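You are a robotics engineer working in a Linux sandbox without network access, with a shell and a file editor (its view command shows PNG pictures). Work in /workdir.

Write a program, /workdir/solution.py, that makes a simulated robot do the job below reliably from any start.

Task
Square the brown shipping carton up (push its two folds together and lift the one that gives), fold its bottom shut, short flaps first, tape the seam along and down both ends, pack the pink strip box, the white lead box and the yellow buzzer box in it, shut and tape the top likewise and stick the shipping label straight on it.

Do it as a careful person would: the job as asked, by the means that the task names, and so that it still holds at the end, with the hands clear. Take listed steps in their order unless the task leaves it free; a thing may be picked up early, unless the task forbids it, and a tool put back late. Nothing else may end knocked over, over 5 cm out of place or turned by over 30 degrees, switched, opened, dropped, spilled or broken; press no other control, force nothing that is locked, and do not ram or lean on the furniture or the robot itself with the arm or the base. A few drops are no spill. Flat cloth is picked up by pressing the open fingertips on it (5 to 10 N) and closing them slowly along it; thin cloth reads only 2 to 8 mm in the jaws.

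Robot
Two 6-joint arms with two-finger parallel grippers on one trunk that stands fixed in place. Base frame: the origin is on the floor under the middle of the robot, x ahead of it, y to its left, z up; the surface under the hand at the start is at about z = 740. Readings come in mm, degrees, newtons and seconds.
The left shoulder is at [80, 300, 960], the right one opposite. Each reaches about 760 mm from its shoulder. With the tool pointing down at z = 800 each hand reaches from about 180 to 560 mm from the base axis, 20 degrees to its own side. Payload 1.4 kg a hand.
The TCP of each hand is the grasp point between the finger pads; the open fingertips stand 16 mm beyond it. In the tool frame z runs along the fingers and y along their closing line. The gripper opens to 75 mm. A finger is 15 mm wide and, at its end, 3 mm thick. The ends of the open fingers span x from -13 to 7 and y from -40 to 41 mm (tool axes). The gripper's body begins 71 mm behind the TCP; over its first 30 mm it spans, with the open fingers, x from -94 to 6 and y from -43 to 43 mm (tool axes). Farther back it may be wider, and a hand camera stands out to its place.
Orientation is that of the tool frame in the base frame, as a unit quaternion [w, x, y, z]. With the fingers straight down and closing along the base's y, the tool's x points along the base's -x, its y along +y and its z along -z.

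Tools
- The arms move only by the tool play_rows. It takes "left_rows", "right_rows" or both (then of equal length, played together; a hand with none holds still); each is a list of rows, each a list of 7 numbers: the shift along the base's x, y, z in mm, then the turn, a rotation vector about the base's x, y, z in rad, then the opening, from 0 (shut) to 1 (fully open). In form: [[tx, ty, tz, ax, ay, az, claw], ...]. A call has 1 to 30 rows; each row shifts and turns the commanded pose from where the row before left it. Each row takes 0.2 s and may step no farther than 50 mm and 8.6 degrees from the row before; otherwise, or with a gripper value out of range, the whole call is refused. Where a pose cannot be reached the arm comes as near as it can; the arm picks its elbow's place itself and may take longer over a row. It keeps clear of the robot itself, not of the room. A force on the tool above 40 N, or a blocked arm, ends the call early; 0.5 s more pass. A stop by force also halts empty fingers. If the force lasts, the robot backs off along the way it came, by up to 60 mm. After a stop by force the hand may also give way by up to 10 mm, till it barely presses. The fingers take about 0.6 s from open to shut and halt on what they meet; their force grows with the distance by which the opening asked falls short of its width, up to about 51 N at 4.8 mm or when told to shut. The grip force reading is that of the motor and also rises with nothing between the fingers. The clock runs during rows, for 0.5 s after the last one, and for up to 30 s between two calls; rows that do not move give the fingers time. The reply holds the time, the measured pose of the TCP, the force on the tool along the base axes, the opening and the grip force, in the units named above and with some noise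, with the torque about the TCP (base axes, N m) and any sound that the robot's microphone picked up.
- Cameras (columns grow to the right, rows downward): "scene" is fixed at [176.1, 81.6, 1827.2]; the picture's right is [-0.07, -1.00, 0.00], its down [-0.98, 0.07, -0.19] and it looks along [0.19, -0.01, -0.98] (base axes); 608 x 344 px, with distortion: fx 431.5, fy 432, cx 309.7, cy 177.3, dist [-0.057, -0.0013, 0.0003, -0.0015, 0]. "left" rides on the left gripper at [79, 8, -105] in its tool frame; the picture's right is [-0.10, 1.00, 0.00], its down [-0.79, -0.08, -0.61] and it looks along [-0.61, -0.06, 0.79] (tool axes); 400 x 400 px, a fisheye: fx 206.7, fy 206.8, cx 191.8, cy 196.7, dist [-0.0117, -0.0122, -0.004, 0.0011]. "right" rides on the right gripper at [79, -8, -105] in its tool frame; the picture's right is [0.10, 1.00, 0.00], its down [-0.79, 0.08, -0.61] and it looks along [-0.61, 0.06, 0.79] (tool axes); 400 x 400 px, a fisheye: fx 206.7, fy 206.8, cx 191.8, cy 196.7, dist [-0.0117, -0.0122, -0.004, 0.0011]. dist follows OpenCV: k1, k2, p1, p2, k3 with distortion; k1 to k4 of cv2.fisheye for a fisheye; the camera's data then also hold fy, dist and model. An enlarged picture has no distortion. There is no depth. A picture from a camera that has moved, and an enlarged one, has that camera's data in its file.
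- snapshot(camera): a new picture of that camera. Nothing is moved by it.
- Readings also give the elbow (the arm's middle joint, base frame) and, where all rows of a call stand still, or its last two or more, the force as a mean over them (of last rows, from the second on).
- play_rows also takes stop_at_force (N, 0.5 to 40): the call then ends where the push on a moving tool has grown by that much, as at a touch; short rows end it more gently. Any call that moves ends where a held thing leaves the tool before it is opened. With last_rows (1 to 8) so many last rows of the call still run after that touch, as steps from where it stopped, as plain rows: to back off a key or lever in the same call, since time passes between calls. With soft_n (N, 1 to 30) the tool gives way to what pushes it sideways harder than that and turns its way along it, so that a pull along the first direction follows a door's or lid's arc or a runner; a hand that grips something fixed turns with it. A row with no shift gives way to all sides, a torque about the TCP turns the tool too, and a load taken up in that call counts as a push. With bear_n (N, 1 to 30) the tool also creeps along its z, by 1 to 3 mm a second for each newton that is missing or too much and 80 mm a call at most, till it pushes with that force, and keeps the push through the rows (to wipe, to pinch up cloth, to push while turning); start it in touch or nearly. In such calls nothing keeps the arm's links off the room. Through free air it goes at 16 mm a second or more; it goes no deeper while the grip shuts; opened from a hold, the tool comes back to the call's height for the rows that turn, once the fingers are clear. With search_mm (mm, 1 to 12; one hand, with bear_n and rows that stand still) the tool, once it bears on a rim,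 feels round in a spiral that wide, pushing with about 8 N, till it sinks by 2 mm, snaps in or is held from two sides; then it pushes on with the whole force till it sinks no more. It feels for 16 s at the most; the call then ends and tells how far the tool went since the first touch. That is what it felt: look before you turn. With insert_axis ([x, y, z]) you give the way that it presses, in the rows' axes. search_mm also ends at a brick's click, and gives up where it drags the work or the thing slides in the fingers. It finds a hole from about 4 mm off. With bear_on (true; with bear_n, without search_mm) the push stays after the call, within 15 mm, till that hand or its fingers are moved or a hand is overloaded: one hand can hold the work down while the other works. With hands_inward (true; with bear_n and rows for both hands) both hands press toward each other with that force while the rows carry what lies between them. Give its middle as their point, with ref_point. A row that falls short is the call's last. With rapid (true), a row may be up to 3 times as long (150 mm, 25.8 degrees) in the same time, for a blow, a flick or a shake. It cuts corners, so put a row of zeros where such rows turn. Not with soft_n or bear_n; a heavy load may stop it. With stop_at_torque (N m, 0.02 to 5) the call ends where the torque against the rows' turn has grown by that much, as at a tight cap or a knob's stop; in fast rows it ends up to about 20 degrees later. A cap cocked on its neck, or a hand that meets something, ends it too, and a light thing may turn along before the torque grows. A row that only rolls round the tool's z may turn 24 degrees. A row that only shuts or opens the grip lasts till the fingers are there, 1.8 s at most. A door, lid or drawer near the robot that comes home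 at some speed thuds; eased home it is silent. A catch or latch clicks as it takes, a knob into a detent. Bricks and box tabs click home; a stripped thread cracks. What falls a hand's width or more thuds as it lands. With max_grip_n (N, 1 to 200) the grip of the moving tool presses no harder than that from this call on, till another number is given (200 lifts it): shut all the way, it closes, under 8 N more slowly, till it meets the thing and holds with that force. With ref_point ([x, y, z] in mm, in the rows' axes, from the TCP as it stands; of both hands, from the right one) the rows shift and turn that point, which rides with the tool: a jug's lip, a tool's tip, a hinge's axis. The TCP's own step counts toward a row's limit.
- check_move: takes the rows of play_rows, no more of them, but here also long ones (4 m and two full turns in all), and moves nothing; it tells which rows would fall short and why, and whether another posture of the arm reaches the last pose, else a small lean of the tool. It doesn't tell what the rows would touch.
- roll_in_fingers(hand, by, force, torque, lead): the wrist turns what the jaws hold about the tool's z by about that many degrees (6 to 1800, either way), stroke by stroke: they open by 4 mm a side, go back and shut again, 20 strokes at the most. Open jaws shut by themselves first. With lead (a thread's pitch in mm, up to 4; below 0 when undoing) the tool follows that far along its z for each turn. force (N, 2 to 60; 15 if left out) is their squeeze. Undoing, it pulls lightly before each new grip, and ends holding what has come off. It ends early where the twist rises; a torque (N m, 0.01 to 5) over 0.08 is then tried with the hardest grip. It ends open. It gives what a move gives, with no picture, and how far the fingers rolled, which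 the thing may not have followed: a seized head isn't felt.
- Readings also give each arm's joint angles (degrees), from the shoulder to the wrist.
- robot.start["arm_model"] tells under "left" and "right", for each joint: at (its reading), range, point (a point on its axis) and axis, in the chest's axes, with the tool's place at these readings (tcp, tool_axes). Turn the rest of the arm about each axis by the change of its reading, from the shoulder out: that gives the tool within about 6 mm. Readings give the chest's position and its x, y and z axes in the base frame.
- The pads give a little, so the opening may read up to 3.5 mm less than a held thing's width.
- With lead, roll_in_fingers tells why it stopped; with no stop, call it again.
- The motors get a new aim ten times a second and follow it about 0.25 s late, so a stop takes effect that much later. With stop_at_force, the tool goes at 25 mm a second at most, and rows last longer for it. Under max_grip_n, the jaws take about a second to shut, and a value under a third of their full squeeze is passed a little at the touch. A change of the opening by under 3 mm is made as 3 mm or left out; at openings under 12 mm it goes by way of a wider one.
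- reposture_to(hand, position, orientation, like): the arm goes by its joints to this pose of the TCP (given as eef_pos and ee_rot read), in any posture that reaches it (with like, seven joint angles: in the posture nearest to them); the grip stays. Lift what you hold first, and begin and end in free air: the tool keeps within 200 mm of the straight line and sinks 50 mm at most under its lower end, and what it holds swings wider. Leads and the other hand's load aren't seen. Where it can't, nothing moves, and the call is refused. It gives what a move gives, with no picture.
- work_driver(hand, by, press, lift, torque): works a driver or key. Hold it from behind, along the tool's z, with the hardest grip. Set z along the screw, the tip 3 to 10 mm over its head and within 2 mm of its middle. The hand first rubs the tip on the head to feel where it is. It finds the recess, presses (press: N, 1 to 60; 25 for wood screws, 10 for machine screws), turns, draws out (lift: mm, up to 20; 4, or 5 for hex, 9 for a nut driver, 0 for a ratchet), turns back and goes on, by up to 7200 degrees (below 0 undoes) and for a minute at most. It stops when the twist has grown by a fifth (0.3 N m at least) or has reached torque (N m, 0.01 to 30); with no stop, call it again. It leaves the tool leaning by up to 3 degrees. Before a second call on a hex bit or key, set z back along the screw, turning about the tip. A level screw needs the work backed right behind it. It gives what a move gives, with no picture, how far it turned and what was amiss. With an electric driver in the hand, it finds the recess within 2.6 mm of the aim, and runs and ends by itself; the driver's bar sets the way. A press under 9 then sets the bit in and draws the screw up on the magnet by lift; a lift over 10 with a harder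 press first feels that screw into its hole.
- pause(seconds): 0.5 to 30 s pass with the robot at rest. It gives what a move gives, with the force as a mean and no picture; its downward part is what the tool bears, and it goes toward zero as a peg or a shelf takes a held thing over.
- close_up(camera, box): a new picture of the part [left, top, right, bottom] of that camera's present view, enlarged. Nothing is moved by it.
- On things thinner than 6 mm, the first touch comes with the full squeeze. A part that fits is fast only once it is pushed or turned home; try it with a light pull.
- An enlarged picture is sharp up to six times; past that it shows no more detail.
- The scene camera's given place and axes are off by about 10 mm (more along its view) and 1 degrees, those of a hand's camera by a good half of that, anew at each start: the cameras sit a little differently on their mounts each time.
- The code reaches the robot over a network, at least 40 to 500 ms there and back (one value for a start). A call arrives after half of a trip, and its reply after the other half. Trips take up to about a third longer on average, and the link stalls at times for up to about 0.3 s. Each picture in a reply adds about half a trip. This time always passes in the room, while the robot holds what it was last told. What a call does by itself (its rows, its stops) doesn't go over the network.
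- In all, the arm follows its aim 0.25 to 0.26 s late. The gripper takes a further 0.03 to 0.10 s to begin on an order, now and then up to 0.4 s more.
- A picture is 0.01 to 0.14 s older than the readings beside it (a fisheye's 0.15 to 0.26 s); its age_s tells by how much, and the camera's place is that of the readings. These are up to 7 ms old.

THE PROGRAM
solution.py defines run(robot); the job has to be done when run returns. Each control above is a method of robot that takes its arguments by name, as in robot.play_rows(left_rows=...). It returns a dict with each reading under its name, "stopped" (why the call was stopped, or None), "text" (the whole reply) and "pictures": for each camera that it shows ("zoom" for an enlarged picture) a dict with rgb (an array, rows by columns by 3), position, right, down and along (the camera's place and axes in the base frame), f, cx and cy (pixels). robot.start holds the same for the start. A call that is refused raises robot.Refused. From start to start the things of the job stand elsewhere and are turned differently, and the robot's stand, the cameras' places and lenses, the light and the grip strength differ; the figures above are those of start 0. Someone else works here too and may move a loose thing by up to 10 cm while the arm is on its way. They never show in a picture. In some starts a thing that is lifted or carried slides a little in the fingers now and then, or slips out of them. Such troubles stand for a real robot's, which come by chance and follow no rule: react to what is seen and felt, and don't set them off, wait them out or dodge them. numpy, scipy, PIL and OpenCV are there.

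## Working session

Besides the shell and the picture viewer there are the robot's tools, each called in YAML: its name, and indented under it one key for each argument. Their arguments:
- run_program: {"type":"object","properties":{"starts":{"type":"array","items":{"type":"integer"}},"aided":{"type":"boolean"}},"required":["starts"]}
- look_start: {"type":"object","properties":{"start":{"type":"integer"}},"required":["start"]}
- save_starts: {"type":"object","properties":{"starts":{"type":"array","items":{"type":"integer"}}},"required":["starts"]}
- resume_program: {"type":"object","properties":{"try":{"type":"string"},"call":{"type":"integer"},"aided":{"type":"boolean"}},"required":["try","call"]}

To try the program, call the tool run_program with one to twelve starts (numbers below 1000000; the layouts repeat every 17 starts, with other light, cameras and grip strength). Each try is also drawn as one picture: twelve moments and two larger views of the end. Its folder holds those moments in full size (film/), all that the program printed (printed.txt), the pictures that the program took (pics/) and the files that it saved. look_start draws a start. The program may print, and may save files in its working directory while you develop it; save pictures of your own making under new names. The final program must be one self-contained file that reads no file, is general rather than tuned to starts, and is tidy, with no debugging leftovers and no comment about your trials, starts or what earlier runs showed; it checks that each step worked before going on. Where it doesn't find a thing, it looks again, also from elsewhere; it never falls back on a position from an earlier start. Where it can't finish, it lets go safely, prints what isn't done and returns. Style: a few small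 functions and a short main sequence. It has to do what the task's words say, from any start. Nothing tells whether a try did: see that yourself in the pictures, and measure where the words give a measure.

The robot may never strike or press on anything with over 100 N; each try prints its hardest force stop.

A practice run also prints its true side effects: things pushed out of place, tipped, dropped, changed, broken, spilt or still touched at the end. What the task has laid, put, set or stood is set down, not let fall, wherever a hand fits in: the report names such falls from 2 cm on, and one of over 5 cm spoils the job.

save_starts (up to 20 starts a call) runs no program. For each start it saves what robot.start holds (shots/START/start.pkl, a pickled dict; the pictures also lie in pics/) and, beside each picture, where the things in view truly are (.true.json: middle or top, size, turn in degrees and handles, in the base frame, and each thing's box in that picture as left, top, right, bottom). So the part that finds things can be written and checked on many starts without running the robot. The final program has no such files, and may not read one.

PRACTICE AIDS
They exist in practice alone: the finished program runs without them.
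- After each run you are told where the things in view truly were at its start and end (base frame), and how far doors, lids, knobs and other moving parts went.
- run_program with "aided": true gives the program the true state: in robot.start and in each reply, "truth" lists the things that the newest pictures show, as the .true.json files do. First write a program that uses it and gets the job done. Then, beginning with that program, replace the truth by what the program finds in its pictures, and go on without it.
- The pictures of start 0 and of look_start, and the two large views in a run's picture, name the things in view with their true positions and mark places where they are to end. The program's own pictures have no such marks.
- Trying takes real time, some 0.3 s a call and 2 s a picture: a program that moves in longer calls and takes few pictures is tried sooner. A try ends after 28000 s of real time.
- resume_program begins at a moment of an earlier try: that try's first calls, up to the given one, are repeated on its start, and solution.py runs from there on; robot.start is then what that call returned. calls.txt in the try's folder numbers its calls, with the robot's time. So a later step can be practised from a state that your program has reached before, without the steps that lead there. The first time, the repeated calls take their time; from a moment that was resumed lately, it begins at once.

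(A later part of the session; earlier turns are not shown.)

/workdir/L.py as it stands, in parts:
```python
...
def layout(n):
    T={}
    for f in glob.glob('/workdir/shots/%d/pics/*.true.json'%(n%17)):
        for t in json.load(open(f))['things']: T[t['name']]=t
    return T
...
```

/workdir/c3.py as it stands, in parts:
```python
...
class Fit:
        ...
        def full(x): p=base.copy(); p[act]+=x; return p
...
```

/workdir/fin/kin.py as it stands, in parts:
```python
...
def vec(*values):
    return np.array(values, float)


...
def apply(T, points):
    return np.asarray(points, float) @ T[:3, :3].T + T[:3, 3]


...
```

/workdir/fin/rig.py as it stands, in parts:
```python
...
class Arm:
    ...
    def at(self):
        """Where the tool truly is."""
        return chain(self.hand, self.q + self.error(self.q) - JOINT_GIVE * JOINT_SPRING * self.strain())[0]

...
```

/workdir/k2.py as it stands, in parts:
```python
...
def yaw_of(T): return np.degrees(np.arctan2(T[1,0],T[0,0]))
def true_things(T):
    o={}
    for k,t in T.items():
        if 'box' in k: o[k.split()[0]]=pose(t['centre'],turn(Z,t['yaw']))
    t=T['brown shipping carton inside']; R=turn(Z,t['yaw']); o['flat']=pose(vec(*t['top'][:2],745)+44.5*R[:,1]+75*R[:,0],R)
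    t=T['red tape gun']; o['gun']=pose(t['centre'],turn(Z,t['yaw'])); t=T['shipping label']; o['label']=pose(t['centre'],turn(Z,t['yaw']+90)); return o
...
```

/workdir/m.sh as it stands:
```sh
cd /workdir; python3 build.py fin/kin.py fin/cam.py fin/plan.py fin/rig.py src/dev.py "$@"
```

```bash
cd /workdir && for f in carry cage pack e38 e39 e40 e41; do echo "#### $f"; cat src/$f.py; done
```

```text
#### carry
def psi_of(S): return np.degrees(np.arctan2(-S[1,0],-S[0,0]))
def clamp_tool(h,S,out=0,z=-35):
    s=-SIDE[h]; p=apply(S,(s*(116+out),0,z)); return aimed(p,90,55,105) if h=='right' else aimed(p,-75,58,30)
def level(K): S=mouth(K); S[2,3]=K[2,3]; return S
def slide(rig,S,goal,F=7,th=90):
    skew=pose(R=turn(Z,th-90)); S=S@skew; goal=goal@skew
    a,b=np.linalg.solve(np.column_stack([S[:2,0],goal[:2,0]]),goal[:2,3]-S[:2,3]); log('slide',a,b)
    for h in SIDE: rig.travel(h,clamp_tool(h,S,35,-10),0)
    rig.move({h:clamp_tool(h,S,14) for h in SIDE}); rig.settle(*SIDE)
    rig.move({h:clamp_tool(h,S) for h in SIDE},push={h:SIDE[h]*F*S[:3,0] for h in SIDE},speed=30); ctruth(rig,'clamped')
    A,B=shifted(S,a*S[:3,0]),shifted(goal,-b*goal[:3,0]); Fs=[blend(A,B,k) for k in np.linspace(0,1,7)]+[goal]
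    rig.move({h:[clamp_tool(h,G) for G in Fs] for h in SIDE},push={h:[SIDE[h]*F*G[:3,0] for G in Fs] for h in SIDE},speed=60); ctruth(rig,'slid'); status(rig,'slid')
    rig.move({h:[clamp_tool(h,goal,15),clamp_tool(h,goal,40,0)] for h in SIDE},push={h:0*Z for h in SIDE},speed=60)
    K,th,T=ctruth(rig,'free'); log('plan',goal[:3,3],psi_of(goal)-180); return mouth(K,S[2,3])
def flip_tool(h,K,ph,out=0,p=(0,0),beta=14):
    s=-SIDE[h]; b=np.radians(beta); R=turn(X,ph)@axes((-s*np.cos(b),np.sin(b),0),x=Y); return K@pose(vec(s*(114+out),*p)-R@TIP,R)
def tip_over(rig,c,to,F=10,p=(-25,8)):
    A=SF(c,90,866.5); t=lambda h,G,o=0:flip_tool(h,G,-33,o,p)
    for h in SIDE: rig.travel(h,t(h,A,30),55/75)
    rig.move({h:t(h,A,12) for h in SIDE}); rig.settle(*SIDE)
    rig.move({h:t(h,A) for h in SIDE},push={h:SIDE[h]*F*A[:3,0] for h in SIDE},speed=30); ctruth(rig,'clamped'); status(rig,'clamped')
    B=SF(to,90,0); Ks=[]
    for a,z in ((0,882),(15,898),(30,903),(45,898),(60,880),(72,855),(80,835),(82,819)):
        G=blend(A,B,a/82); G[2,3]=z; Ks.append(G@pose(R=turn(X,-a)))
    for part in (Ks[:4],Ks[4:7],Ks[7:]):
        rig.move({h:[t(h,G) for G in part] for h in SIDE},speed=60); ctruth(rig,'tipping'); log('plan',part[-1][:3,3])
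    rig.move({h:[t(h,Ks[-1],12),shifted(t(h,Ks[-1],25),20*Z)] for h in SIDE},push={h:0*Z for h in SIDE},speed=60)
    return ctruth(rig,'free')
def stand_up(rig,K,S,g=28,b=38,up=-50):
    """K: lying frame, u to the right, v away from the robot."""
    L=rig.arms['left']; u,v=K[:3,0],K[:3,1]; edge=apply(K,(up,-127.5,77)); far=apply(K,(0,52.5,-79))
    gg,bb=np.radians([g,b]); f=v*np.cos(gg)-Z*np.sin(gg); n=v*np.sin(gg)+Z*np.cos(gg); Rt=axes(f*np.cos(bb)+u*np.sin(bb),x=-u)
    P=lambda tilt,off,deep=22:pose(apply(about(far,u,-tilt),edge)+f*deep+n*off,Rt)
    rig.travel('left',shifted(P(0,8,-30),-25*u),60/75); rig.settle('left')
    rig.move({'left':[shifted(P(0,10,0),-12*u),P(0,22)]},speed=50); rig.settle('left'); status(rig,'under',['left']); ctruth(rig,'under')
    rig.move({'left':P(1,11)},claw={'left':26/75},speed=60); ctruth(rig,'26')
    rig.move({'left':[P(8,6),P(16,2),P(24,0)]},claw={'left':0},speed=160); ctruth(rig,'0'); status(rig,'shut',['left'])
    A=L.aim; Bq=S@pose((up,77,77-22+8),axes((np.sin(bb),0,-np.cos(bb)),x=-X))
    rig.move({'left':[shifted(blend(A,Bq,s),Z*40*np.sin(np.pi*s)) for s in np.linspace(0,1,7)[1:]]}); rig.settle('left'); ctruth(rig,'hang'); status(rig,'hang',['left'])
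    rig.move({'left':shifted(Bq,-10*Z)},speed=30); rig.grip({'left':.7}); rig.move({'left':shifted(Bq,-50*Bq[:3,2])}); return ctruth(rig,'stood')
#### cage
def corner_tool(h,S,out=0,depth=26,width=56):
    s=-SIDE[h]; n=unit((s,-s,0)); k=psi_of(S)-90
    az,tw=(45-.75*k,12-.5*k) if h=='left' else (20-.6*k,-8)
    d=turn(Z,az)@(-n*np.sin(.84))-Z*np.cos(.84)
    return S@tool(vec(s*114,-s*79,-depth)+n*(out-width/2+7),d,y=-turn(Z,tw)@np.cross(Z,n))
def carry(rig,S,goal,F=6):
    sq=lambda G:{h:SIDE[h]*F*unit(apply(G,(114,-79,0))-G[:3,3]) for h in SIDE}
    for h in SIDE: rig.travel(h,shifted(corner_tool(h,S,42),15*Z),56/75)
    rig.move({h:corner_tool(h,S,16) for h in SIDE}); rig.settle(*SIDE)
    rig.move({h:corner_tool(h,S) for h in SIDE},push=sq(S),speed=30); ctruth(rig,'caged'); status(rig,'caged'); shot(rig,'caged',at=(400,-50,850),size=220)
    Fs=[blend(S,goal,k) for k in np.linspace(0,1,7)[1:]]
    rig.move({h:[corner_tool(h,G) for G in Fs] for h in SIDE},push={h:[sq(G)[h] for G in Fs] for h in SIDE},speed=60); ctruth(rig,'slid'); status(rig,'slid')
    rig.move({h:[corner_tool(h,goal,16),shifted(corner_tool(h,goal,42),15*Z)] for h in SIDE},push={h:0*Z for h in SIDE},speed=60)
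    K,th,T=ctruth(rig,'free'); log('plan',goal[:3,3],psi_of(goal)-180); return mouth(K,S[2,3])
def near_flap(rig,S,U=-25):
    L,R=rig.arms['left'],rig.arms['right']
    rig.travel('right',shifted(arc(S,-14,U,58),40*Z),1); rig.move({'right':arc(S,-14,U,58)}); rig.settle('right')
    def reached():
        p=apply(inv(S),apply(R.at(),TIP))+(0,77-38,0); return np.degrees(np.arctan2(p[1]+5,p[2]))
    for a in (-3,5,13,21,28,34,38,40,40,40):
        rig.firm({'right':[arc(S,a,U,56-a/8)],'left':[L.aim]},speed=40); ctruth(rig,'a%d got %.0f'%(a,reached())); log(R.force,R.trim)
        if reached()>27: break
    R.trim*=.3
    for a in (48,58,66):
        rig.firm({'right':[arc(S,a,U,52)]},speed=40); ctruth(rig,'a%d got %.0f'%(a,reached())); log(R.force,R.trim)
#### pack
BOXES={'pink':vec(115,52,36),'white':vec(105,55,38),'yellow':vec(80,54,34)}
SLOTS={'white':(-49,30,29,10),'yellow':(57,30,-22,-18),'pink':(0,-31,0,-2)}
def box_grip(size,off,tilt,deep=19):
    g=np.radians(tilt); return tool((-off,0,size[2]/2-deep),(np.sin(g),0,-np.cos(g)),x=X)
def pack(rig,S,name):
    L=rig.arms['left']; size=BOXES[name]; su,sw,off,tilt=SLOTS[name]; H=box_grip(size,off,tilt)
    T=truth(rig,'scene',False); T.update(truth(rig,'left',False)); key=next(k for k in T if k.startswith(name)); t=T[key]
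    B=max((pose(t['centre'],turn(Z,t['yaw']+a)) for a in (0,180)),key=lambda B:min(L.margin(B@H),L.margin(shifted(B@H,80*Z)))); log(name,'margin',L.margin(B@H))
    rig.travel('left',shifted(B@H,55*Z),1); rig.move({'left':shifted(B@H,27*Z)},speed=60); rig.settle('left'); rig.move({'left':B@H},speed=40); rig.settle('left'); rig.grip({'left':0},max_grip_n=25); status(rig,'grip',['left']); rig.blocks.pop(key,None)
    L.held=[(*apply(inv(H),(x,0,0)),33) for x in np.linspace(-1,1,3)*(size[0]/2-25)]; L.weight,L.weight_at=1.5,inv(H)[:3,3]
    rig.move({'left':shifted(B@H,60*Z)}); status(rig,'lift',['left'])
    G=S@pose((su,sw,-95+size[2]/2),turn(Z,180))@H
    def up(z,w=0,g=tilt):
        T=shifted(G,z*Z-w*S[:3,1]*np.sign(sw)); return about(T[:3,3],S[:3,1],g-tilt)@T
    rig.travel('left',up(190,22,min(tilt,-6))); rig.settle('left'); status(rig,'over',['left'])
    for z,w,g in ((130,20,min(tilt,0)),(85,10,tilt),(48,0,tilt),(20,0,tilt),(-2,0,tilt)):
        rig.move({'left':up(z,w,g)},speed=70)
        if z>0: rig.settle('left')
        status(rig,'z%d'%z,['left']); K,th,T=ctruth(rig)
    shot(rig,name,at=(380,100,850),size=180)
    L.held,L.weight=(),0; rig.move({'left':up(0)}); rig.grip({'left':(size[1]+12)/75},max_grip_n=200); rig.move({'left':[up(35),up(85,10),up(130,20,min(tilt,0)),up(170,22,min(tilt,-6))]}); T=truth(rig,'left',False); log(name,apply(inv(S),T[key]['centre']),T[key]['yaw'],T[key].get('tilt')); ctruth(rig)
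#### e38
def shorts(rig,S):
    P={h:[end_tool(S,-SIDE[h],(-SIDE[h]*u,w,z),b,lean) for u,w,z,b,lean,f in SHORT] for h in SIDE}
    F={h:[-f*(-SIDE[h]*S[:3,0]*np.cos(a)+Z*np.sin(a)) for (*_,f),a in zip(SHORT,np.radians([0,0,10,35,65,90,105]))] for h in SIDE}
    for h in SIDE: rig.travel(h,shifted(P[h][0],40*Z),0)
    rig.move({h:P[h][0] for h in SIDE}); rig.settle(*SIDE)
    rig.move({h:P[h][1:4] for h in SIDE},push={h:F[h][1:4] for h in SIDE},speed=25); ctruth(rig,'short')
    rig.move({h:P[h][4:] for h in SIDE},push={h:F[h][4:] for h in SIDE},speed=30); ctruth(rig,'short'); status(rig,'short'); shot(rig,'shorts',at=(380,0,850),size=200)
    rig.move({h:[end_tool(S,-SIDE[h],p,42) for p in ((-SIDE[h]*75,0,25),(-SIDE[h]*150,10,70))] for h in SIDE},push={h:0*Z for h in SIDE},speed=70); return ctruth(rig,'short free')
def run(robot):
    rig,ex=begin(robot,'091_start0/ck_packed'); L,R=rig.arms['left'],rig.arms['right']; G=ex['G']; rig.blocks['gun']=(G,(160,70,32))
    note0=note; globals()['note']=lambda rig,K,th,T:(note0(rig,K,th,T),rig.blocks.update(carton=(K@pose((0,38,0)),(114,91,79))))
    K,th,T=ctruth(rig); S=mouth(K,843)
    K,th,T=shorts(rig,S); S=mouth(K,843); save(rig,'shorts',G=G)
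    take_flap(rig,S); W=SF((410,-35),90,843)
    rig.firm({'left':[flap_tool(blend(S,W,s)) for s in (.3,.6,1,1)]},speed=60); K,th,T=ctruth(rig,'dragged'); status(rig,'dragged',['left']); S=mouth(K,843)
    bridge(rig,S); K,th,T=ctruth(rig); S=mouth(K,843); U=-25; t=lambda *p:end_tool(S,1,p,34)
    rig.travel('right',shifted(arc(S,-14,U,62),40*Z),1); rig.move({'right':arc(S,-14,U,62)}); rig.settle('right')
    for a in (-3,4,11,18,26,35,45,55,64):
        rig.firm({'right':[arc(S,a,U,62-a/8)],'left':[L.aim]},speed=40)
        if a in (11,35,64): K,th,T=ctruth(rig,'a%d'%a)
    shot(rig,'near',at=(380,-30,850),size=200); S=mouth(K,843)
    rig.relax('left','right'); rig.move({'right':t(-10,0,14),'left':L.aim},push={'right':-4*Z},speed=30); ctruth(rig,'cover')
    rig.grip({'left':16/75}); rig.move({'left':[flap_tool(S,70,58,112),flap_tool(S,70,62,150)]},speed=40); K,th,T=ctruth(rig,'out'); S=mouth(K,843)
    rig.move({'right':t(-10,0,3)},push={'right':-9*Z},speed=30); ctruth(rig,'shut')
    rig.move({'right':[t(0,0,40),t(40,0,75)]},push={'right':0*Z}); K,th,T=ctruth(rig,'sprung'); S=mouth(K,843); save(rig,'sprung',G=G)
    S=slide(rig,S,SF((410,-60),140,843),th=th); shot(rig,'turned',at=(400,-50,850),size=220); save(rig,'turned',S=S,G=G)
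#### e39
def run(robot):
    rig,ex=begin(robot,'092_start0/ck_rolled'); L,R=rig.arms['left'],rig.arms['right']; G=pose((394,-400,769),turn(Z,60)); rig.blocks['gun']=(G,(160,70,32))
    note0=note; globals()['note']=lambda rig,K,th,T:(note0(rig,K,th,T),rig.blocks.update(carton=(K@pose((0,38,0)),(114,91,79))))
    K,th,T=ctruth(rig); S=mouth(K,843); t=lambda *p:end_tool(S,1,p,34)
    near_flap(rig,S); shot(rig,'near',at=(380,-30,850),size=200); K,th,T=ctruth(rig); S=mouth(K,843)
    rig.relax('left','right'); rig.move({'right':t(-10,0,14),'left':L.aim},push={'right':-4*Z},speed=30); ctruth(rig,'cover')
    rig.grip({'left':16/75}); rig.move({'left':[flap_tool(S,68,58,112),flap_tool(S,66,62,150)]},speed=40); K,th,T=ctruth(rig,'out'); S=mouth(K,843)
    rig.move({'right':t(-10,0,3)},{'right':40/75},push={'right':-14*Z},speed=30); status(rig,'shut',['right']); need(rig,'shut',face='top')
    rig.move({'right':[t(0,0,40),t(40,0,75)]},push={'right':0*Z}); K,th,T=ctruth(rig,'sprung'); S=mouth(K,843); save(rig,'sprung',G=G)
    S=carry(rig,S,SF((410,-60),140,843)); save(rig,'turned',S=S,G=G)
    rig.travel('left',natural('left',(330,330,900)))
    H=grip_b(); g=truth(rig,'scene',False).get('red tape gun'); log(g); pick_gun(rig,G,H); del rig.blocks['gun']; gunlog(rig,H,'B','right'); rig.move({'right':shifted(R.aim,100*Z)})
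    rig.travel('right',gun_at(apply(S,(155,0,-35)),-S[:3,0],25)@H); rig.settle('right'); H=true_h(rig,H)
    l=lambda *p:end_tool(S,-1,p,34)
    rig.travel('left',l(-80,0,65),1); rig.settle('left'); rig.move({'left':l(-80,0,20)},push={'left':-6*Z},speed=40); rig.move({'left':l(-80,0,3)},{'left':40/75},push={'left':-14*Z},speed=30); K,th,T=need(rig,'covered',face='top'); S=mouth(K,843); save(rig,'ready',S=S,H=H)
    stroke(rig,S,H)
    rig.travel('left',natural('left',(330,380,900)))
    rig.move({'right':shifted(R.aim,150*Z)})
    G2=pose((375,-400,769),turn(Z,58)); rig.travel('right',shifted(G2@H,70*Z)); put_gun(rig,G2,H); g=gunlog(rig,H,'put','right'); G2=pose(g['centre'],turn(Z,g['yaw'])); rig.blocks['gun']=(G2,(160,70,32))
    K,th,T=ctruth(rig); S=mouth(K,843); rig.travel('left',end_tool(S,-1,(-140,0,25),25),1); shot(rig,'left','left'); shot(rig,'end',at=(380,0,850),size=220); save(rig,'taped',S=S,G=G2)
#### e40
def label_tool(F,pitch,az,flip,deep=14):
    d=turn(Z,az)@vec(np.cos(np.radians(pitch)),0,-np.sin(np.radians(pitch)))
    return F@tool((-57+deep,0,0),d,y=flip*Z)
def lab(rig,tag):
    T=truth(rig,'right',False); T.update(truth(rig,'scene',False)); t=T.get('shipping label'); log(tag,t and {k:v for k,v in t.items() if k not in('name','box')},heard(rig),[k for k in T if 'label' in k]); return t
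def run(robot):
    rig,ex=begin(robot,'094_start0/ck_taped'); L,R=rig.arms['left'],rig.arms['right']; rig.blocks['gun']=(ex['G'],(160,70,32))
    note0=note; globals()['note']=lambda rig,K,th,T:(note0(rig,K,th,T),rig.blocks.update(carton=(K,(114,79,54))))
    K,th,T=ctruth(rig); rig.move({'left':shifted(L.aim,40*Z)})
    S=carry(rig,mouth(K,843),SF((400,40),95,843)); save(rig,'clear',S=S,G=ex['G'])
    rig.travel('left',natural('left',(420,330,900)))
    t=lab(rig,'label'); F=pose(t['centre'],turn(Z,t['yaw']+90))
    rig.travel('right',label_tool(F,30,0,-1,-40),40/75); rig.settle('right'); shot(rig,'before','right'); shot(rig,'before',at=(600,-230,815),size=90)
    rig.move({'right':label_tool(F,30,0,-1,14)},speed=40); rig.settle('right'); status(rig,'at',['right']); shot(rig,'at','right'); lab(rig,'at')
    rig.grip({'right':0}); status(rig,'shut',['right']); lab(rig,'shut'); shot(rig,'shut','right')
    rig.move({'right':shifted(R.aim,-25*F[:3,0]+8*Z)},speed=25); status(rig,'pull',['right']); lab(rig,'pull'); shot(rig,'pull','right')
    rig.move({'right':shifted(R.aim,-40*F[:3,0]+70*Z)},speed=40); status(rig,'up',['right']); lab(rig,'up'); shot(rig,'up','right'); shot(rig,'up',at=(560,-230,860),size=120); save(rig,'label',S=S,G=ex['G'],F=F)
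#### e41
def label_tool(F,pitch,az,flip,deep=14):
    d=turn(Z,az)@vec(np.cos(np.radians(pitch)),0,-np.sin(np.radians(pitch)))
    return F@tool((-57+deep,0,0),d,y=flip*Z)
def lab(rig,tag):
    T=truth(rig,'right',False); T.update(truth(rig,'scene',False)); t=T.get('shipping label'); log(tag,t and {k:v for k,v in t.items() if k not in('name','box')},heard(rig),[k for k in T if 'label' in k]); return t
def lay(S,u,w,z,pitch):
    a=np.radians(pitch); return S@tool((u,w,z),(-np.cos(a),0,-np.sin(a)),y=Z)
def run(robot):
    rig,ex=begin(robot,'095_start0/ck_clear'); L,R=rig.arms['left'],rig.arms['right']; rig.blocks['gun']=(ex['G'],(160,70,32))
    note0=note; globals()['note']=lambda rig,K,th,T:(note0(rig,K,th,T),rig.blocks.update(carton=(K,(114,79,54))))
    K,th,T=ctruth(rig); S=mouth(K,845)
    rig.travel('left',natural('left',(420,330,900)))
    t=lab(rig,'label'); F=pose(t['centre'],turn(Z,t['yaw']+90))
    rig.travel('right',label_tool(F,30,0,1,-30),40/75); rig.settle('right')
    rig.move({'right':label_tool(F,30,0,1,14)},speed=40); rig.settle('right'); status(rig,'at',['right']); shot(rig,'at','right')
    rig.grip({'right':0})
    rig.move({'right':[shifted(R.aim,-25*F[:3,0]+20*Z),shifted(R.aim,-40*F[:3,0]+120*Z)]},speed=50); status(rig,'up',['right']); lab(rig,'up')
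    R.held=[(-3,0,40,42),(-3,0,90,42)]
    rig.travel('right',lay(S,20,-38,115,30)); rig.settle('right'); lab(rig,'over'); shot(rig,'over',at=(400,0,860),size=150); save(rig,'over',S=S,G=ex['G'])
    for u,z in ((20,85),(28,60),(38,35),(43,15),(43,6)):
        rig.move({'right':lay(S,u,-38,z,32)},speed=40); rig.settle('right'); t=lab(rig,'z%d'%z); log(apply(inv(S),t['centre']))
        if z in (60,15): shot(rig,'z%d'%z,'right')
    shot(rig,'down',at=(400,0,860),size=150)
    p=lambda u,z:aimed(apply(S,(u,-38,z)),-60,25)
    rig.travel('left',p(-40,40),0); rig.move({'left':p(-40,0)},push={'left':-8*Z},speed=40); t=lab(rig,'pressed'); save(rig,'pressed',S=S,G=ex['G'])
    rig.move({'right':lay(S,43,-38,11,32)},{'right':14/75}); lab(rig,'opened'); shot(rig,'opened','right')
    rig.move({'right':lay(S,90,-38,22,32)},speed=30); t=lab(rig,'out'); log(apply(inv(S),t['centre'])); shot(rig,'out','right'); R.held=()
    rig.move({'right':lay(S,160,-38,60,32)})
    rig.move({'left':[p(0,0),p(45,0)]},speed=50); t=lab(rig,'wiped'); log(apply(inv(S),t['centre']))
    rig.move({'left':[p(45,40),p(-150,60)]},push={'left':0*Z}); t=lab(rig,'end'); log(apply(inv(S),t['centre'])); ctruth(rig); shot(rig,'end',at=(400,0,860),size=150)
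```

```bash
cd /workdir && cat > lay.py <<'EOF'
from L import *
from k2 import true_things,yaw_of
W=np.full((3*420,6*330,3),255,np.uint8)
for n in range(17):
    T=layout(n); o=true_things(T); ox,oy=(n%6)*330,(n//6)*420
    def px(p): p=np.atleast_2d(p); return np.c_[ox+165-p[:,1]*.235,oy+330-p[:,0]*.235*1].astype(np.int32)
    def rect(F,s,c,at=(0,0)): cv2.polylines(W,[px(apply(F,[(at[0]+a*s[0]/2,at[1]+b*s[1]/2,0) for a,b in((1,1),(1,-1),(-1,-1),(-1,1))]))],True,c,1)
    for k,c in (('pink',(255,0,255)),('white',(90,90,90)),('yellow',(0,190,190))): rect(o[k],BOXES[k],c)
    rect(o['flat'],FLAT,(30,80,160)); cv2.circle(W,tuple(map(int,px(apply(o['flat'],(150,0,0)))[0])),4,(0,0,0),-1); rect(o['gun'],(310,120),(0,0,255)); rect(o['label'],(118,118),(255,0,0),(25,0))
    rect(np.eye(4),(320,860),(0,0,0)); cv2.putText(W,str(n),(ox+5,oy+60),0,.8,(0,0,0),2)
    for x in (300,400,500): cv2.line(W,tuple(map(int,px(vec(x,-15,0))[0])),tuple(map(int,px(vec(x,15,0))[0])),(0,160,0))
    print(n,' '.join('%s(%.0f,%.0f,%.0f)'%(k[:3],*o[k][:2,3],yaw_of(o[k])) for k in ('flat','pink','white','yellow','gun','label')),[k for k in T if 'carton' not in k and 'box' not in k] if n==0 else '')
cv2.imwrite('pics/lay.png',W[100:])
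EOF
python3 lay.py
```

```text
Traceback (most recent call last):
  File "/workdir/lay.py", line 5, in <module>
    T=layout(n); o=true_things(T); ox,oy=(n%6)*330,(n//6)*420
                   ~~~~~~~~~~~^^^
  File "/workdir/k2.py", line 8, in true_things
    t=T['red tape gun']; o['gun']=pose(t['centre'],turn(Z,t['yaw'])); t=T['shipping label']; o['label']=pose(t['centre'],turn(Z,t['yaw']+90)); return o
      ~^^^^^^^^^^^^^^^^
KeyError: 'red tape gun'
```

View /workdir/pics/lay.png

```text
The path /workdir/pics/lay.png does not exist. Please provide a valid path.
```

```bash
cd /workdir && python3 - <<'EOF'
from L import *
for n in range(17):
    T=layout(n); print(n,sorted(k for k in T if 'carton' not in k))
print(layout(0)['brown shipping carton inside'])
EOF
ls shots; ls runs | tail -30
```

```text
0 ['pink strip box', 'shipping label', 'white lead box', 'yellow buzzer box']
1 ['label feeder', 'pink strip box', 'shipping label', 'white lead box', 'yellow buzzer box']
2 ['pink strip box', 'shipping label', 'white lead box', 'yellow buzzer box']
3 ['pink strip box', 'shipping label', 'white lead box', 'yellow buzzer box']
4 ['label feeder', 'pink strip box', 'shipping label', 'white lead box', 'yellow buzzer box']
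5 ['leaflet', 'pink strip box', 'shipping label', 'white lead box', 'yellow buzzer box']
6 ['pink strip box', 'shipping label', 'white lead box', 'yellow buzzer box']
7 ['label feeder', 'pink strip box', 'red tape gun', 'shipping label', 'white lead box', 'yellow buzzer box']
8 ['pink strip box', 'red tape gun', 'shipping label', 'white lead box', 'yellow buzzer box']
9 ['pink strip box', 'shipping label', 'white lead box', 'yellow buzzer box']
10 ['pink strip box', 'red tape gun', 'shipping label', 'white lead box', 'yellow buzzer box']
11 ['label feeder', 'leaflet', 'pink strip box', 'shipping label', 'white lead box', 'yellow buzzer box']
12 ['label feeder', 'pink strip box', 'shipping label', 'white lead box', 'yellow buzzer box']
13 ['label feeder', 'pink strip box', 'red tape gun', 'shipping label', 'white lead box', 'yellow buzzer box']
14 ['label feeder', 'leaflet', 'pink strip box', 'red tape gun', 'shipping label', 'white lead box', 'yellow buzzer box']
15 ['label feeder', 'leaflet', 'pink strip box', 'shipping label', 'white lead box', 'yellow buzzer box']
16 ['label feeder', 'leaflet', 'pink strip box', 'red tape gun', 'shipping label', 'white lead box', 'yellow buzzer box']
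{'name': 'brown shipping carton inside', 'top': [348.0, 84.0, 818.0], 'size': [208.0, 138.0], 'yaw': -87.0}
0
1
10
11
12
13
14
15
16
2
3
4
5
6
7
8
9
079_start0
080_start0
081_start0
082_start0
083_start0
084_start0
085_start0
086_start0
087_start0
088_start0
089_start0
090_start0
091_start0
092_start0
093_start0
094_start0
095_start0
096_start0
097_start1
097_start16
097_start5
097_start8
098_start10
098_start13
098_start15
098_start16
098_start2
098_start3
098_start7
098_start9
```

```bash
cd /workdir && ./m.sh fin/x1.py && cat c1.py && cat k3.py && cat off.py | head -40
```

```text
from L import *
for d in sys.argv[1:]:
    V=load(d+'/cal.pkl'); T=things(V); rig=fake_rig(V); t0=time.time()
    V=[v for v in V if v.camera=='scene' or np.abs(v.arms[v.camera].strain()).max()<1.5]
    P=calibrate(rig,V); t=T['brown shipping carton inside']; R=turn(Z,t['yaw']); C=apply(inv(pose(vec(*t['top'][:2],740)+44.5*R[:,1],R)),P)
    on=(C[:,0]>50)&(C[:,0]<250)&(np.abs(C[:,1])<45)&(np.abs(C[:,2])<30); s='text %s %s %d'%(np.percentile(C[on],5,0).round(0),np.percentile(C[on],95,0).round(0),on.sum()) if on.any() else ''
    for k,t in T.items():
        if 'box' in k or k=='shipping label':
            c=vec(*t['centre'])+(0,0,t['size'][2]/2); m=np.linalg.norm(P-c,axis=1)<45
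            if m.any(): s+=' | %s %s %d'%(k[:4],np.median(P[m]-c,0).round(0),m.sum())
    print(d,len(V),'%.0fs'%(time.time()-t0),s); pickle.dump(([v.T for v in V],P,{h:(a.offset,a.mount) for h,a in rig.arms.items()},rig.scene_shift),open(d+'/fit.pkl','wb'))
from L import *
ims=[]
for k in (1,3,6):
    d=CAL[k]; V,P,G=calviews(d); F,G2=pickle.load(open(d+'/things.pkl','rb')); T=F['flat']
    for v in best_views(V,T[:3,3]):
        e=evidence(v,CARD); im=(v.rgb[:,:,::-1]*.6+(e[...,None]*50+50)).clip(0,255).astype(np.uint8); ims.append(cv2.resize(draw(v,place(T,boxsegs(FLAT)),im=im),(320,320)))
grid(ims,6)
from lib import *
from plan import *
import itertools
TIP=vec(-3,0,16)
def tool(p,z,x=None,y=None,point=TIP):
    R=axes(z,x=x,y=y); return pose(np.asarray(p,float)-R@point,R)
for f in 'fold2 fold3 gun tape carry pack'.split(): exec(open('/workdir/src/%s.py'%f).read())
def mm(h,poses):
    r=[joints_for(h,T) for T in poses]; k=int(np.argmin([m for _,m in r])); q=r[k][0]; j=int(np.argmin(np.minimum(q-JOINT_LOW,JOINT_HIGH-q)))
    c=min(clearance(balls(h,q,0)[2:],FIXED) for q,_ in r)
    return '%3.0f(j%d,%d)c%-3.0f'%(r[k][1],j,k,c)
```

run_program:
  starts: [0,4,6,11,12,14]
  aided: true

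```text
start 0: the program ran to its end; ended at 104 s after 88 calls; force stops 0; side effects: none; picture: runs/099_start0/film.png
truly, at the start (base frame, mm): pink strip box middle [420.0, 270.0, 758.0], turned 171.0 degrees; brown shipping carton inside top [348.0, 84.0, 818.0], turned -87.0 degrees; white lead box middle [317.0, 406.0, 759.0], turned -175.0 degrees; yellow buzzer box middle [477.0, 471.0, 757.0], turned 65.0 degrees; shipping label middle [613.0, -229.0, 815.0], turned -101.0 degrees; brown shipping carton back bottom flap middle [311.0, -68.0, 751.0], turned to 0.0 degrees (shut 90.0, open 0.0); brown shipping carton front bottom flap middle [303.0, 81.0, 742.0], turned to 0.0 degrees (shut 90.0, open 0.0); brown shipping carton left bottom flap middle [306.0, 117.0, 748.0], turned to 0.0 degrees (shut 90.0, open 0.0); brown shipping carton back wall middle [400.0, -64.0, 751.0], turned to 178.0 degrees (shut 90.0, open 0.0); brown shipping carton left wall middle [390.0, 121.0, 748.0], turned to 2.0 degrees (shut 90.0, open 0.0); brown shipping carton back top flap middle [489.0, -59.0, 751.0], turned to 0.0 degrees (shut 90.0, open 0.0); brown shipping carton front top flap middle [481.0, 91.0, 742.0], turned to 0.0 degrees (shut 90.0, open 0.0); brown shipping carton left top flap middle [475.0, 126.0, 748.0], turned to 0.0 degrees (shut 90.0, open 0.0)
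truly, at the end (base frame, mm): brown shipping carton middle [392.0, 86.0, 742.0], turned -87.0 degrees; pink strip box middle [420.0, 270.0, 758.0], turned 171.0 degrees; brown shipping carton inside top [348.0, 84.0, 818.0], turned -87.0 degrees; white lead box middle [317.0, 406.0, 759.0], turned -175.0 degrees; yellow buzzer box middle [477.0, 471.0, 757.0], turned 65.0 degrees; shipping label middle [613.0, -229.0, 815.0], turned -101.0 degrees; red tape gun middle [542.0, -391.0, 769.0], turned -10.0 degrees; brown shipping carton right bottom flap middle [317.0, -103.0, 744.0], turned to -0.0 degrees (shut 90.0, open 0.0); brown shipping carton left bottom flap middle [306.0, 117.0, 748.0], turned to 0.0 degrees (shut 90.0, open 0.0); brown shipping carton left wall middle [390.0, 121.0, 748.0], turned to 2.0 degrees (shut 90.0, open 0.0); brown shipping carton right wall middle [402.0, -99.0, 744.0], turned to 2.0 degrees (shut 90.0, open 0.0); brown shipping carton back bottom flap middle [311.0, -68.0, 751.0], turned to 0.0 degrees (shut 90.0, open 0.0); brown shipping carton back wall middle [400.0, -64.0, 751.0], turned to 178.0 degrees (shut 90.0, open 0.0); brown shipping carton front bottom flap middle [303.0, 81.0, 742.0], turned to 0.0 degrees (shut 90.0, open 0.0); brown shipping carton left top flap middle [475.0, 126.0, 748.0], turned to 0.0 degrees (shut 90.0, open 0.0); label feeder middle [638.0, -234.0, 777.0], turned -101.0 degrees
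truly, parts that move: brown shipping carton back bottom flap turns from 90 (shut) to 0 (open) degrees: 0 at the start, 0 to 0 on the way, 0 at the end; brown shipping carton front bottom flap turns from 90 (shut) to 0 (open) degrees: 0 at the start, 0 to 0 on the way, 0 at the end; brown shipping carton left bottom flap turns from 90 (shut) to 0 (open) degrees: 0 at the start, 0 to 0 on the way, 0 at the end; brown shipping carton back wall turns from 90 (shut) to 0 (open) degrees: 178 at the start, 178 to 178 on the way, 178 at the end; brown shipping carton left wall turns from 90 (shut) to 0 (open) degrees: 2 at the start, 2 to 2 on the way, 2 at the end; brown shipping carton back top flap turns from 90 (shut) to 0 (open) degrees: 0 at the start, 0 to 0 on the way, 0 at the end; brown shipping carton front top flap turns from 90 (shut) to 0 (open) degrees: 0 at the start, 0 to 0 on the way, 0 at the end; brown shipping carton left top flap turns from 90 (shut) to 0 (open) degrees: 0 at the start, 0 to 0 on the way, 0 at the end

start 4: the program ran to its end; ended at 144 s after 88 calls; force stops 0; side effects: none; picture: runs/099_start4/film.png
truly, at the start (base frame, mm): brown shipping carton middle [352.0, -39.0, 742.0], turned -93.0 degrees; pink strip box middle [332.0, 260.0, 758.0], turned -99.0 degrees; brown shipping carton inside top [307.0, -36.0, 818.0], turned -93.0 degrees; white lead box middle [472.0, 308.0, 759.0], turned -8.0 degrees; yellow buzzer box middle [512.0, 147.0, 757.0], turned 146.0 degrees; shipping label middle [500.0, -328.0, 815.0], turned -99.0 degrees; brown shipping carton back wall middle [343.0, -189.0, 751.0], turned to 178.0 degrees (shut 90.0, open 0.0); brown shipping carton back bottom flap middle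 [254.0, -184.0, 751.0], turned to 0.0 degrees (shut 90.0, open 0.0); brown shipping carton front bottom flap middle [263.0, -34.0, 742.0], turned to 0.0 degrees (shut 90.0, open 0.0); brown shipping carton left wall middle [354.0, -4.0, 748.0], turned to 2.0 degrees (shut 90.0, open 0.0); brown shipping carton left bottom flap middle [269.0, 1.0, 748.0], turned to 0.0 degrees (shut 90.0, open 0.0); brown shipping carton back top flap middle [432.0, -194.0, 751.0], turned to 0.0 degrees (shut 90.0, open 0.0); brown shipping carton front top flap middle [440.0, -44.0, 742.0], turned to 0.0 degrees (shut 90.0, open 0.0); brown shipping carton left top flap middle [438.0, -9.0, 748.0], turned to 0.0 degrees (shut 90.0, open 0.0); label feeder middle [525.0, -332.0, 777.0], turned -99.0 degrees
truly, at the end (base frame, mm): brown shipping carton middle [352.0, -39.0, 742.0], turned -93.0 degrees; pink strip box middle [332.0, 260.0, 758.0], turned -99.0 degrees; brown shipping carton inside top [307.0, -36.0, 818.0], turned -93.0 degrees; white lead box middle [472.0, 308.0, 759.0], turned -8.0 degrees; yellow buzzer box middle [512.0, 147.0, 757.0], turned 146.0 degrees; shipping label middle [500.0, -328.0, 815.0], turned -99.0 degrees; brown shipping carton right bottom flap middle [256.0, -219.0, 744.0], turned to -0.0 degrees (shut 90.0, open 0.0); brown shipping carton back wall middle [343.0, -189.0, 751.0], turned to 178.0 degrees (shut 90.0, open 0.0); brown shipping carton back bottom flap middle [254.0, -184.0, 751.0], turned to 0.0 degrees (shut 90.0, open 0.0); label feeder middle [525.0, -332.0, 777.0], turned -99.0 degrees; brown shipping carton back top flap middle [432.0, -194.0, 751.0], turned to 0.0 degrees (shut 90.0, open 0.0); red tape gun middle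 [542.0, -467.0, 769.0], turned 6.0 degrees
truly, parts that move: brown shipping carton back wall turns from 90 (shut) to 0 (open) degrees: 178 at the start, 178 to 178 on the way, 178 at the end; brown shipping carton back bottom flap turns from 90 (shut) to 0 (open) degrees: 0 at the start, 0 to 0 on the way, 0 at the end; brown shipping carton front bottom flap turns from 90 (shut) to 0 (open) degrees: 0 at the start, 0 to 0 on the way, 0 at the end; brown shipping carton left wall turns from 90 (shut) to 0 (open) degrees: 2 at the start, 2 to 2 on the way, 2 at the end; brown shipping carton left bottom flap turns from 90 (shut) to 0 (open) degrees: 0 at the start, 0 to 0 on the way, 0 at the end; brown shipping carton back top flap turns from 90 (shut) to 0 (open) degrees: 0 at the start, 0 to 0 on the way, 0 at the end; brown shipping carton front top flap turns from 90 (shut) to 0 (open) degrees: 0 at the start, 0 to 0 on the way, 0 at the end; brown shipping carton left top flap turns from 90 (shut) to 0 (open) degrees: 0 at the start, 0 to 0 on the way, 0 at the end

start 6: the program ran to its end; ended at 104 s after 88 calls; force stops 0; side effects: none; picture: runs/099_start6/film.png
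truly, at the start (base frame, mm): pink strip box middle [410.0, 195.0, 758.0], turned -4.0 degrees; white lead box middle [444.0, 337.0, 759.0], turned -58.0 degrees; yellow buzzer box middle [650.0, 171.0, 757.0], turned -48.0 degrees; shipping label middle [605.0, -350.0, 815.0], turned -90.0 degrees; brown shipping carton back bottom flap middle [380.0, -117.0, 751.0], turned to 0.0 degrees (shut 90.0, open 0.0); brown shipping carton left bottom flap middle [422.0, 63.0, 748.0], turned to 0.0 degrees (shut 90.0, open 0.0); brown shipping carton front bottom flap middle [411.0, 29.0, 742.0], turned to 0.0 degrees (shut 90.0, open 0.0); brown shipping carton back wall middle [467.0, -136.0, 751.0], turned to 178.0 degrees (shut 90.0, open 0.0); brown shipping carton left wall middle [505.0, 45.0, 748.0], turned to 2.0 degrees (shut 90.0, open 0.0); brown shipping carton back top flap middle [554.0, -154.0, 751.0], turned to 0.0 degrees (shut 90.0, open 0.0); brown shipping carton left top flap middle [589.0, 28.0, 748.0], turned to 0.0 degrees (shut 90.0, open 0.0); brown shipping carton front top flap middle [585.0, -8.0, 742.0], turned to 0.0 degrees (shut 90.0, open 0.0)
truly, at the end (base frame, mm): brown shipping carton middle [498.0, 11.0, 742.0], turned -102.0 degrees; pink strip box middle [410.0, 195.0, 758.0], turned -4.0 degrees; brown shipping carton inside top [455.0, 20.0, 818.0], turned -102.0 degrees; white lead box middle [444.0, 337.0, 759.0], turned -58.0 degrees; yellow buzzer box middle [650.0, 171.0, 757.0], turned -48.0 degrees; shipping label middle [605.0, -350.0, 815.0], turned -90.0 degrees; red tape gun middle [494.0, -476.0, 769.0], turned 10.0 degrees; brown shipping carton right bottom flap middle [377.0, -152.0, 744.0], turned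 to -0.0 degrees (shut 90.0, open 0.0); brown shipping carton back bottom flap middle [380.0, -117.0, 751.0], turned to 0.0 degrees (shut 90.0, open 0.0); brown shipping carton back wall middle [467.0, -136.0, 751.0], turned to 178.0 degrees (shut 90.0, open 0.0); label feeder middle [631.0, -350.0, 777.0], turned -90.0 degrees; brown shipping carton back top flap middle [554.0, -154.0, 751.0], turned to 0.0 degrees (shut 90.0, open 0.0); brown shipping carton left bottom flap middle [422.0, 63.0, 748.0], turned to 0.0 degrees (shut 90.0, open 0.0)
truly, parts that move: brown shipping carton back bottom flap turns from 90 (shut) to 0 (open) degrees: 0 at the start, 0 to 0 on the way, 0 at the end; brown shipping carton left bottom flap turns from 90 (shut) to 0 (open) degrees: 0 at the start, 0 to 0 on the way, 0 at the end; brown shipping carton front bottom flap turns from 90 (shut) to 0 (open) degrees: 0 at the start, 0 to 0 on the way, 0 at the end; brown shipping carton back wall turns from 90 (shut) to 0 (open) degrees: 178 at the start, 178 to 178 on the way, 178 at the end; brown shipping carton left wall turns from 90 (shut) to 0 (open) degrees: 2 at the start, 2 to 2 on the way, 2 at the end; brown shipping carton back top flap turns from 90 (shut) to 0 (open) degrees: 0 at the start, 0 to 0 on the way, 0 at the end; brown shipping carton left top flap turns from 90 (shut) to 0 (open) degrees: 0 at the start, 0 to 0 on the way, 0 at the end; brown shipping carton front top flap turns from 90 (shut) to 0 (open) degrees: 0 at the start, 0 to 0 on the way, 0 at the end

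start 11: the program ran to its end; ended at 114 s after 88 calls; force stops 0; side effects: none; picture: runs/099_start11/film.png
truly, at the start (base frame, mm): brown shipping carton middle [370.0, -5.0, 742.0], turned -90.0 degrees; pink strip box middle [435.0, 272.0, 758.0], turned 74.0 degrees; brown shipping carton inside top [325.0, -5.0, 818.0], turned -90.0 degrees; white lead box middle [253.0, 295.0, 759.0], turned 25.0 degrees; yellow buzzer box middle [550.0, 146.0, 757.0], turned 58.0 degrees; shipping label middle [505.0, -350.0, 815.0], turned -90.0 degrees; brown shipping carton back bottom flap middle [281.0, -155.0, 751.0], turned to 0.0 degrees (shut 90.0, open 0.0); brown shipping carton back wall middle [370.0, -155.0, 751.0], turned to 178.0 degrees (shut 90.0, open 0.0); brown shipping carton front bottom flap middle [281.0, -5.0, 742.0], turned to 0.0 degrees (shut 90.0, open 0.0); brown shipping carton left bottom flap middle [285.0, 30.0, 748.0], turned to 0.0 degrees (shut 90.0, open 0.0); brown shipping carton left wall middle [370.0, 30.0, 748.0], turned to 2.0 degrees (shut 90.0, open 0.0); brown shipping carton back top flap middle [459.0, -155.0, 751.0], turned to 0.0 degrees (shut 90.0, open 0.0); brown shipping carton front top flap middle [459.0, -5.0, 742.0], turned to 0.0 degrees (shut 90.0, open 0.0); brown shipping carton left top flap middle [455.0, 30.0, 748.0], turned to 0.0 degrees (shut 90.0, open 0.0); label feeder middle [531.0, -350.0, 777.0], turned -90.0 degrees; leaflet middle [719.0, -30.0, 873.0], turned -90.0 degrees
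truly, at the end (base frame, mm): brown shipping carton middle [370.0, -5.0, 742.0], turned -90.0 degrees; pink strip box middle [435.0, 272.0, 758.0], turned 74.0 degrees; brown shipping carton inside top [325.0, -5.0, 818.0], turned -90.0 degrees; white lead box middle [253.0, 295.0, 759.0], turned 25.0 degrees; yellow buzzer box middle [550.0, 146.0, 757.0], turned 58.0 degrees; shipping label middle [505.0, -350.0, 815.0], turned -90.0 degrees; red tape gun middle [394.0, -476.0, 769.0], turned 10.0 degrees; brown shipping carton right bottom flap middle [285.0, -190.0, 744.0], turned to -0.0 degrees (shut 90.0, open 0.0); label feeder middle [531.0, -350.0, 777.0], turned -90.0 degrees; brown shipping carton back bottom flap middle [281.0, -155.0, 751.0], turned to 0.0 degrees (shut 90.0, open 0.0); brown shipping carton back wall middle [370.0, -155.0, 751.0], turned to 178.0 degrees (shut 90.0, open 0.0); brown shipping carton back top flap middle [459.0, -155.0, 751.0], turned to 0.0 degrees (shut 90.0, open 0.0); brown shipping carton left bottom flap middle [285.0, 30.0, 748.0], turned to 0.0 degrees (shut 90.0, open 0.0); brown shipping carton left wall middle [370.0, 30.0, 748.0], turned to 2.0 degrees (shut 90.0, open 0.0)
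truly, parts that move: brown shipping carton back bottom flap turns from 90 (shut) to 0 (open) degrees: 0 at the start, 0 to 0 on the way, 0 at the end; brown shipping carton back wall turns from 90 (shut) to 0 (open) degrees: 178 at the start, 178 to 178 on the way, 178 at the end; brown shipping carton front bottom flap turns from 90 (shut) to 0 (open) degrees: 0 at the start, 0 to 0 on the way, 0 at the end; brown shipping carton left bottom flap turns from 90 (shut) to 0 (open) degrees: 0 at the start, 0 to 0 on the way, 0 at the end; brown shipping carton left wall turns from 90 (shut) to 0 (open) degrees: 2 at the start, 2 to 2 on the way, 2 at the end; brown shipping carton back top flap turns from 90 (shut) to 0 (open) degrees: 0 at the start, 0 to 0 on the way, 0 at the end; brown shipping carton front top flap turns from 90 (shut) to 0 (open) degrees: 0 at the start, 0 to 0 on the way, 0 at the end; brown shipping carton left top flap turns from 90 (shut) to 0 (open) degrees: 0 at the start, 0 to 0 on the way, 0 at the end

start 12: the program ran to its end; ended at 107 s after 88 calls; force stops 0; side effects: none; picture: runs/099_start12/film.png
truly, at the start (base frame, mm): pink strip box middle [338.0, 217.0, 758.0], turned 178.0 degrees; brown shipping carton inside top [368.0, 3.0, 818.0], turned -93.0 degrees; white lead box middle [453.0, 308.0, 759.0], turned 11.0 degrees; yellow buzzer box middle [617.0, 151.0, 757.0], turned -45.0 degrees; shipping label middle [605.0, -335.0, 815.0], turned -83.0 degrees; brown shipping carton back bottom flap middle [315.0, -144.0, 751.0], turned to 0.0 degrees (shut 90.0, open 0.0); brown shipping carton back wall middle [403.0, -149.0, 751.0], turned to 178.0 degrees (shut 90.0, open 0.0); brown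 shipping carton front bottom flap middle [323.0, 5.0, 742.0], turned to 0.0 degrees (shut 90.0, open 0.0); brown shipping carton left bottom flap middle [329.0, 40.0, 748.0], turned to 0.0 degrees (shut 90.0, open 0.0); brown shipping carton left wall middle [414.0, 35.0, 748.0], turned to 2.0 degrees (shut 90.0, open 0.0); brown shipping carton back top flap middle [492.0, -155.0, 751.0], turned to 0.0 degrees (shut 90.0, open 0.0); brown shipping carton left top flap middle [499.0, 30.0, 748.0], turned to 0.0 degrees (shut 90.0, open 0.0); brown shipping carton front top flap middle [501.0, -5.0, 742.0], turned to 0.0 degrees (shut 90.0, open 0.0); label feeder middle [630.0, -332.0, 777.0], turned -83.0 degrees
truly, at the end (base frame, mm): brown shipping carton middle [412.0, 0.0, 742.0], turned -93.0 degrees; pink strip box middle [338.0, 217.0, 758.0], turned 178.0 degrees; brown shipping carton inside top [368.0, 3.0, 818.0], turned -93.0 degrees; white lead box middle [453.0, 308.0, 759.0], turned 11.0 degrees; yellow buzzer box middle [617.0, 151.0, 757.0], turned -45.0 degrees; shipping label middle [605.0, -335.0, 815.0], turned -83.0 degrees; brown shipping carton right bottom flap middle [317.0, -180.0, 744.0], turned to -0.0 degrees (shut 90.0, open 0.0); brown shipping carton back bottom flap middle [315.0, -144.0, 751.0], turned to 0.0 degrees (shut 90.0, open 0.0); brown shipping carton back wall middle [403.0, -149.0, 751.0], turned to 178.0 degrees (shut 90.0, open 0.0); red tape gun middle [478.0, -503.0, 769.0], turned -2.0 degrees; brown shipping carton back top flap middle [492.0, -155.0, 751.0], turned to 0.0 degrees (shut 90.0, open 0.0); label feeder middle [630.0, -332.0, 777.0], turned -83.0 degrees; brown shipping carton left bottom flap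 middle [329.0, 40.0, 748.0], turned to 0.0 degrees (shut 90.0, open 0.0)
truly, parts that move: brown shipping carton back bottom flap turns from 90 (shut) to 0 (open) degrees: 0 at the start, 0 to 0 on the way, 0 at the end; brown shipping carton back wall turns from 90 (shut) to 0 (open) degrees: 178 at the start, 178 to 178 on the way, 178 at the end; brown shipping carton front bottom flap turns from 90 (shut) to 0 (open) degrees: 0 at the start, 0 to 0 on the way, 0 at the end; brown shipping carton left bottom flap turns from 90 (shut) to 0 (open) degrees: 0 at the start, 0 to 0 on the way, 0 at the end; brown shipping carton left wall turns from 90 (shut) to 0 (open) degrees: 2 at the start, 2 to 2 on the way, 2 at the end; brown shipping carton back top flap turns from 90 (shut) to 0 (open) degrees: 0 at the start, 0 to 0 on the way, 0 at the end; brown shipping carton left top flap turns from 90 (shut) to 0 (open) degrees: 0 at the start, 0 to 0 on the way, 0 at the end; brown shipping carton front top flap turns from 90 (shut) to 0 (open) degrees: 0 at the start, 0 to 0 on the way, 0 at the end

start 14: the program ran to its end; ended at 103 s after 88 calls; force stops 0; side effects: none; picture: runs/099_start14/film.png
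truly, at the start (base frame, mm): pink strip box middle [557.0, -39.0, 758.0], turned 89.0 degrees; brown shipping carton inside top [320.0, -107.0, 818.0], turned -83.0 degrees; white lead box middle [389.0, 237.0, 759.0], turned 34.0 degrees; yellow buzzer box middle [328.0, 114.0, 757.0], turned 42.0 degrees; shipping label middle [594.0, -382.0, 815.0], turned -115.0 degrees; brown shipping carton back wall middle [383.0, -251.0, 751.0], turned to 178.0 degrees (shut 90.0, open 0.0); brown shipping carton back bottom flap middle [295.0, -261.0, 751.0], turned to 0.0 degrees (shut 90.0, open 0.0); brown shipping carton front bottom flap middle [276.0, -113.0, 742.0], turned to 0.0 degrees (shut 90.0, open 0.0); brown shipping carton left wall middle [360.0, -67.0, 748.0], turned to 2.0 degrees (shut 90.0, open 0.0); brown shipping carton back top flap middle [471.0, -240.0, 751.0], turned to 0.0 degrees (shut 90.0, open 0.0); brown shipping carton left bottom flap middle [276.0, -77.0, 748.0], turned to 0.0 degrees (shut 90.0, open 0.0); brown shipping carton front top flap middle [453.0, -91.0, 742.0], turned to 0.0 degrees (shut 90.0, open 0.0); brown shipping carton left top flap middle [445.0, -57.0, 748.0], turned to 0.0 degrees (shut 90.0, open 0.0); label feeder middle [617.0, -393.0, 777.0], turned -115.0 degrees; leaflet middle [726.0, -84.0, 873.0], turned -93.0 degrees; red tape gun middle [479.0, -562.0, 769.0], turned 4.0 degrees
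truly, at the end (base frame, mm): brown shipping carton middle [365.0, -102.0, 742.0], turned -83.0 degrees; pink strip box middle [557.0, -39.0, 758.0], turned 89.0 degrees; brown shipping carton inside top [320.0, -107.0, 818.0], turned -83.0 degrees; white lead box middle [389.0, 237.0, 759.0], turned 34.0 degrees; yellow buzzer box middle [328.0, 114.0, 757.0], turned 42.0 degrees; shipping label middle [594.0, -382.0, 815.0], turned -115.0 degrees; brown shipping carton back bottom flap middle [295.0, -261.0, 751.0], turned to 0.0 degrees (shut 90.0, open 0.0); brown shipping carton back wall middle [383.0, -251.0, 751.0], turned to 178.0 degrees (shut 90.0, open 0.0); brown shipping carton back top flap middle [471.0, -240.0, 751.0], turned to 0.0 degrees (shut 90.0, open 0.0); brown shipping carton front bottom flap middle [276.0, -113.0, 742.0], turned to 0.0 degrees (shut 90.0, open 0.0); red tape gun middle [479.0, -562.0, 769.0], turned 4.0 degrees; brown shipping carton left bottom flap middle [276.0, -77.0, 748.0], turned to 0.0 degrees (shut 90.0, open 0.0); label feeder middle [617.0, -393.0, 777.0], turned -115.0 degrees; brown shipping carton left wall middle [360.0, -67.0, 748.0], turned to 2.0 degrees (shut 90.0, open 0.0); brown shipping carton front top flap middle [453.0, -91.0, 742.0], turned to 0.0 degrees (shut 90.0, open 0.0); brown shipping carton left top flap middle [445.0, -57.0, 748.0], turned to 0.0 degrees (shut 90.0, open 0.0)
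truly, parts that move: brown shipping carton back wall turns from 90 (shut) to 0 (open) degrees: 178 at the start, 178 to 178 on the way, 178 at the end; brown shipping carton back bottom flap turns from 90 (shut) to 0 (open) degrees: 0 at the start, 0 to 0 on the way, 0 at the end; brown shipping carton front bottom flap turns from 90 (shut) to 0 (open) degrees: 0 at the start, 0 to 0 on the way, 0 at the end; brown shipping carton left wall turns from 90 (shut) to 0 (open) degrees: 2 at the start, 2 to 2 on the way, 2 at the end; brown shipping carton back top flap turns from 90 (shut) to 0 (open) degrees: 0 at the start, 0 to 0 on the way, 0 at the end; brown shipping carton left bottom flap turns from 90 (shut) to 0 (open) degrees: 0 at the start, 0 to 0 on the way, 0 at the end; brown shipping carton front top flap turns from 90 (shut) to 0 (open) degrees: 0 at the start, 0 to 0 on the way, 0 at the end; brown shipping carton left top flap turns from 90 (shut) to 0 (open) degrees: 0 at the start, 0 to 0 on the way, 0 at the end
```

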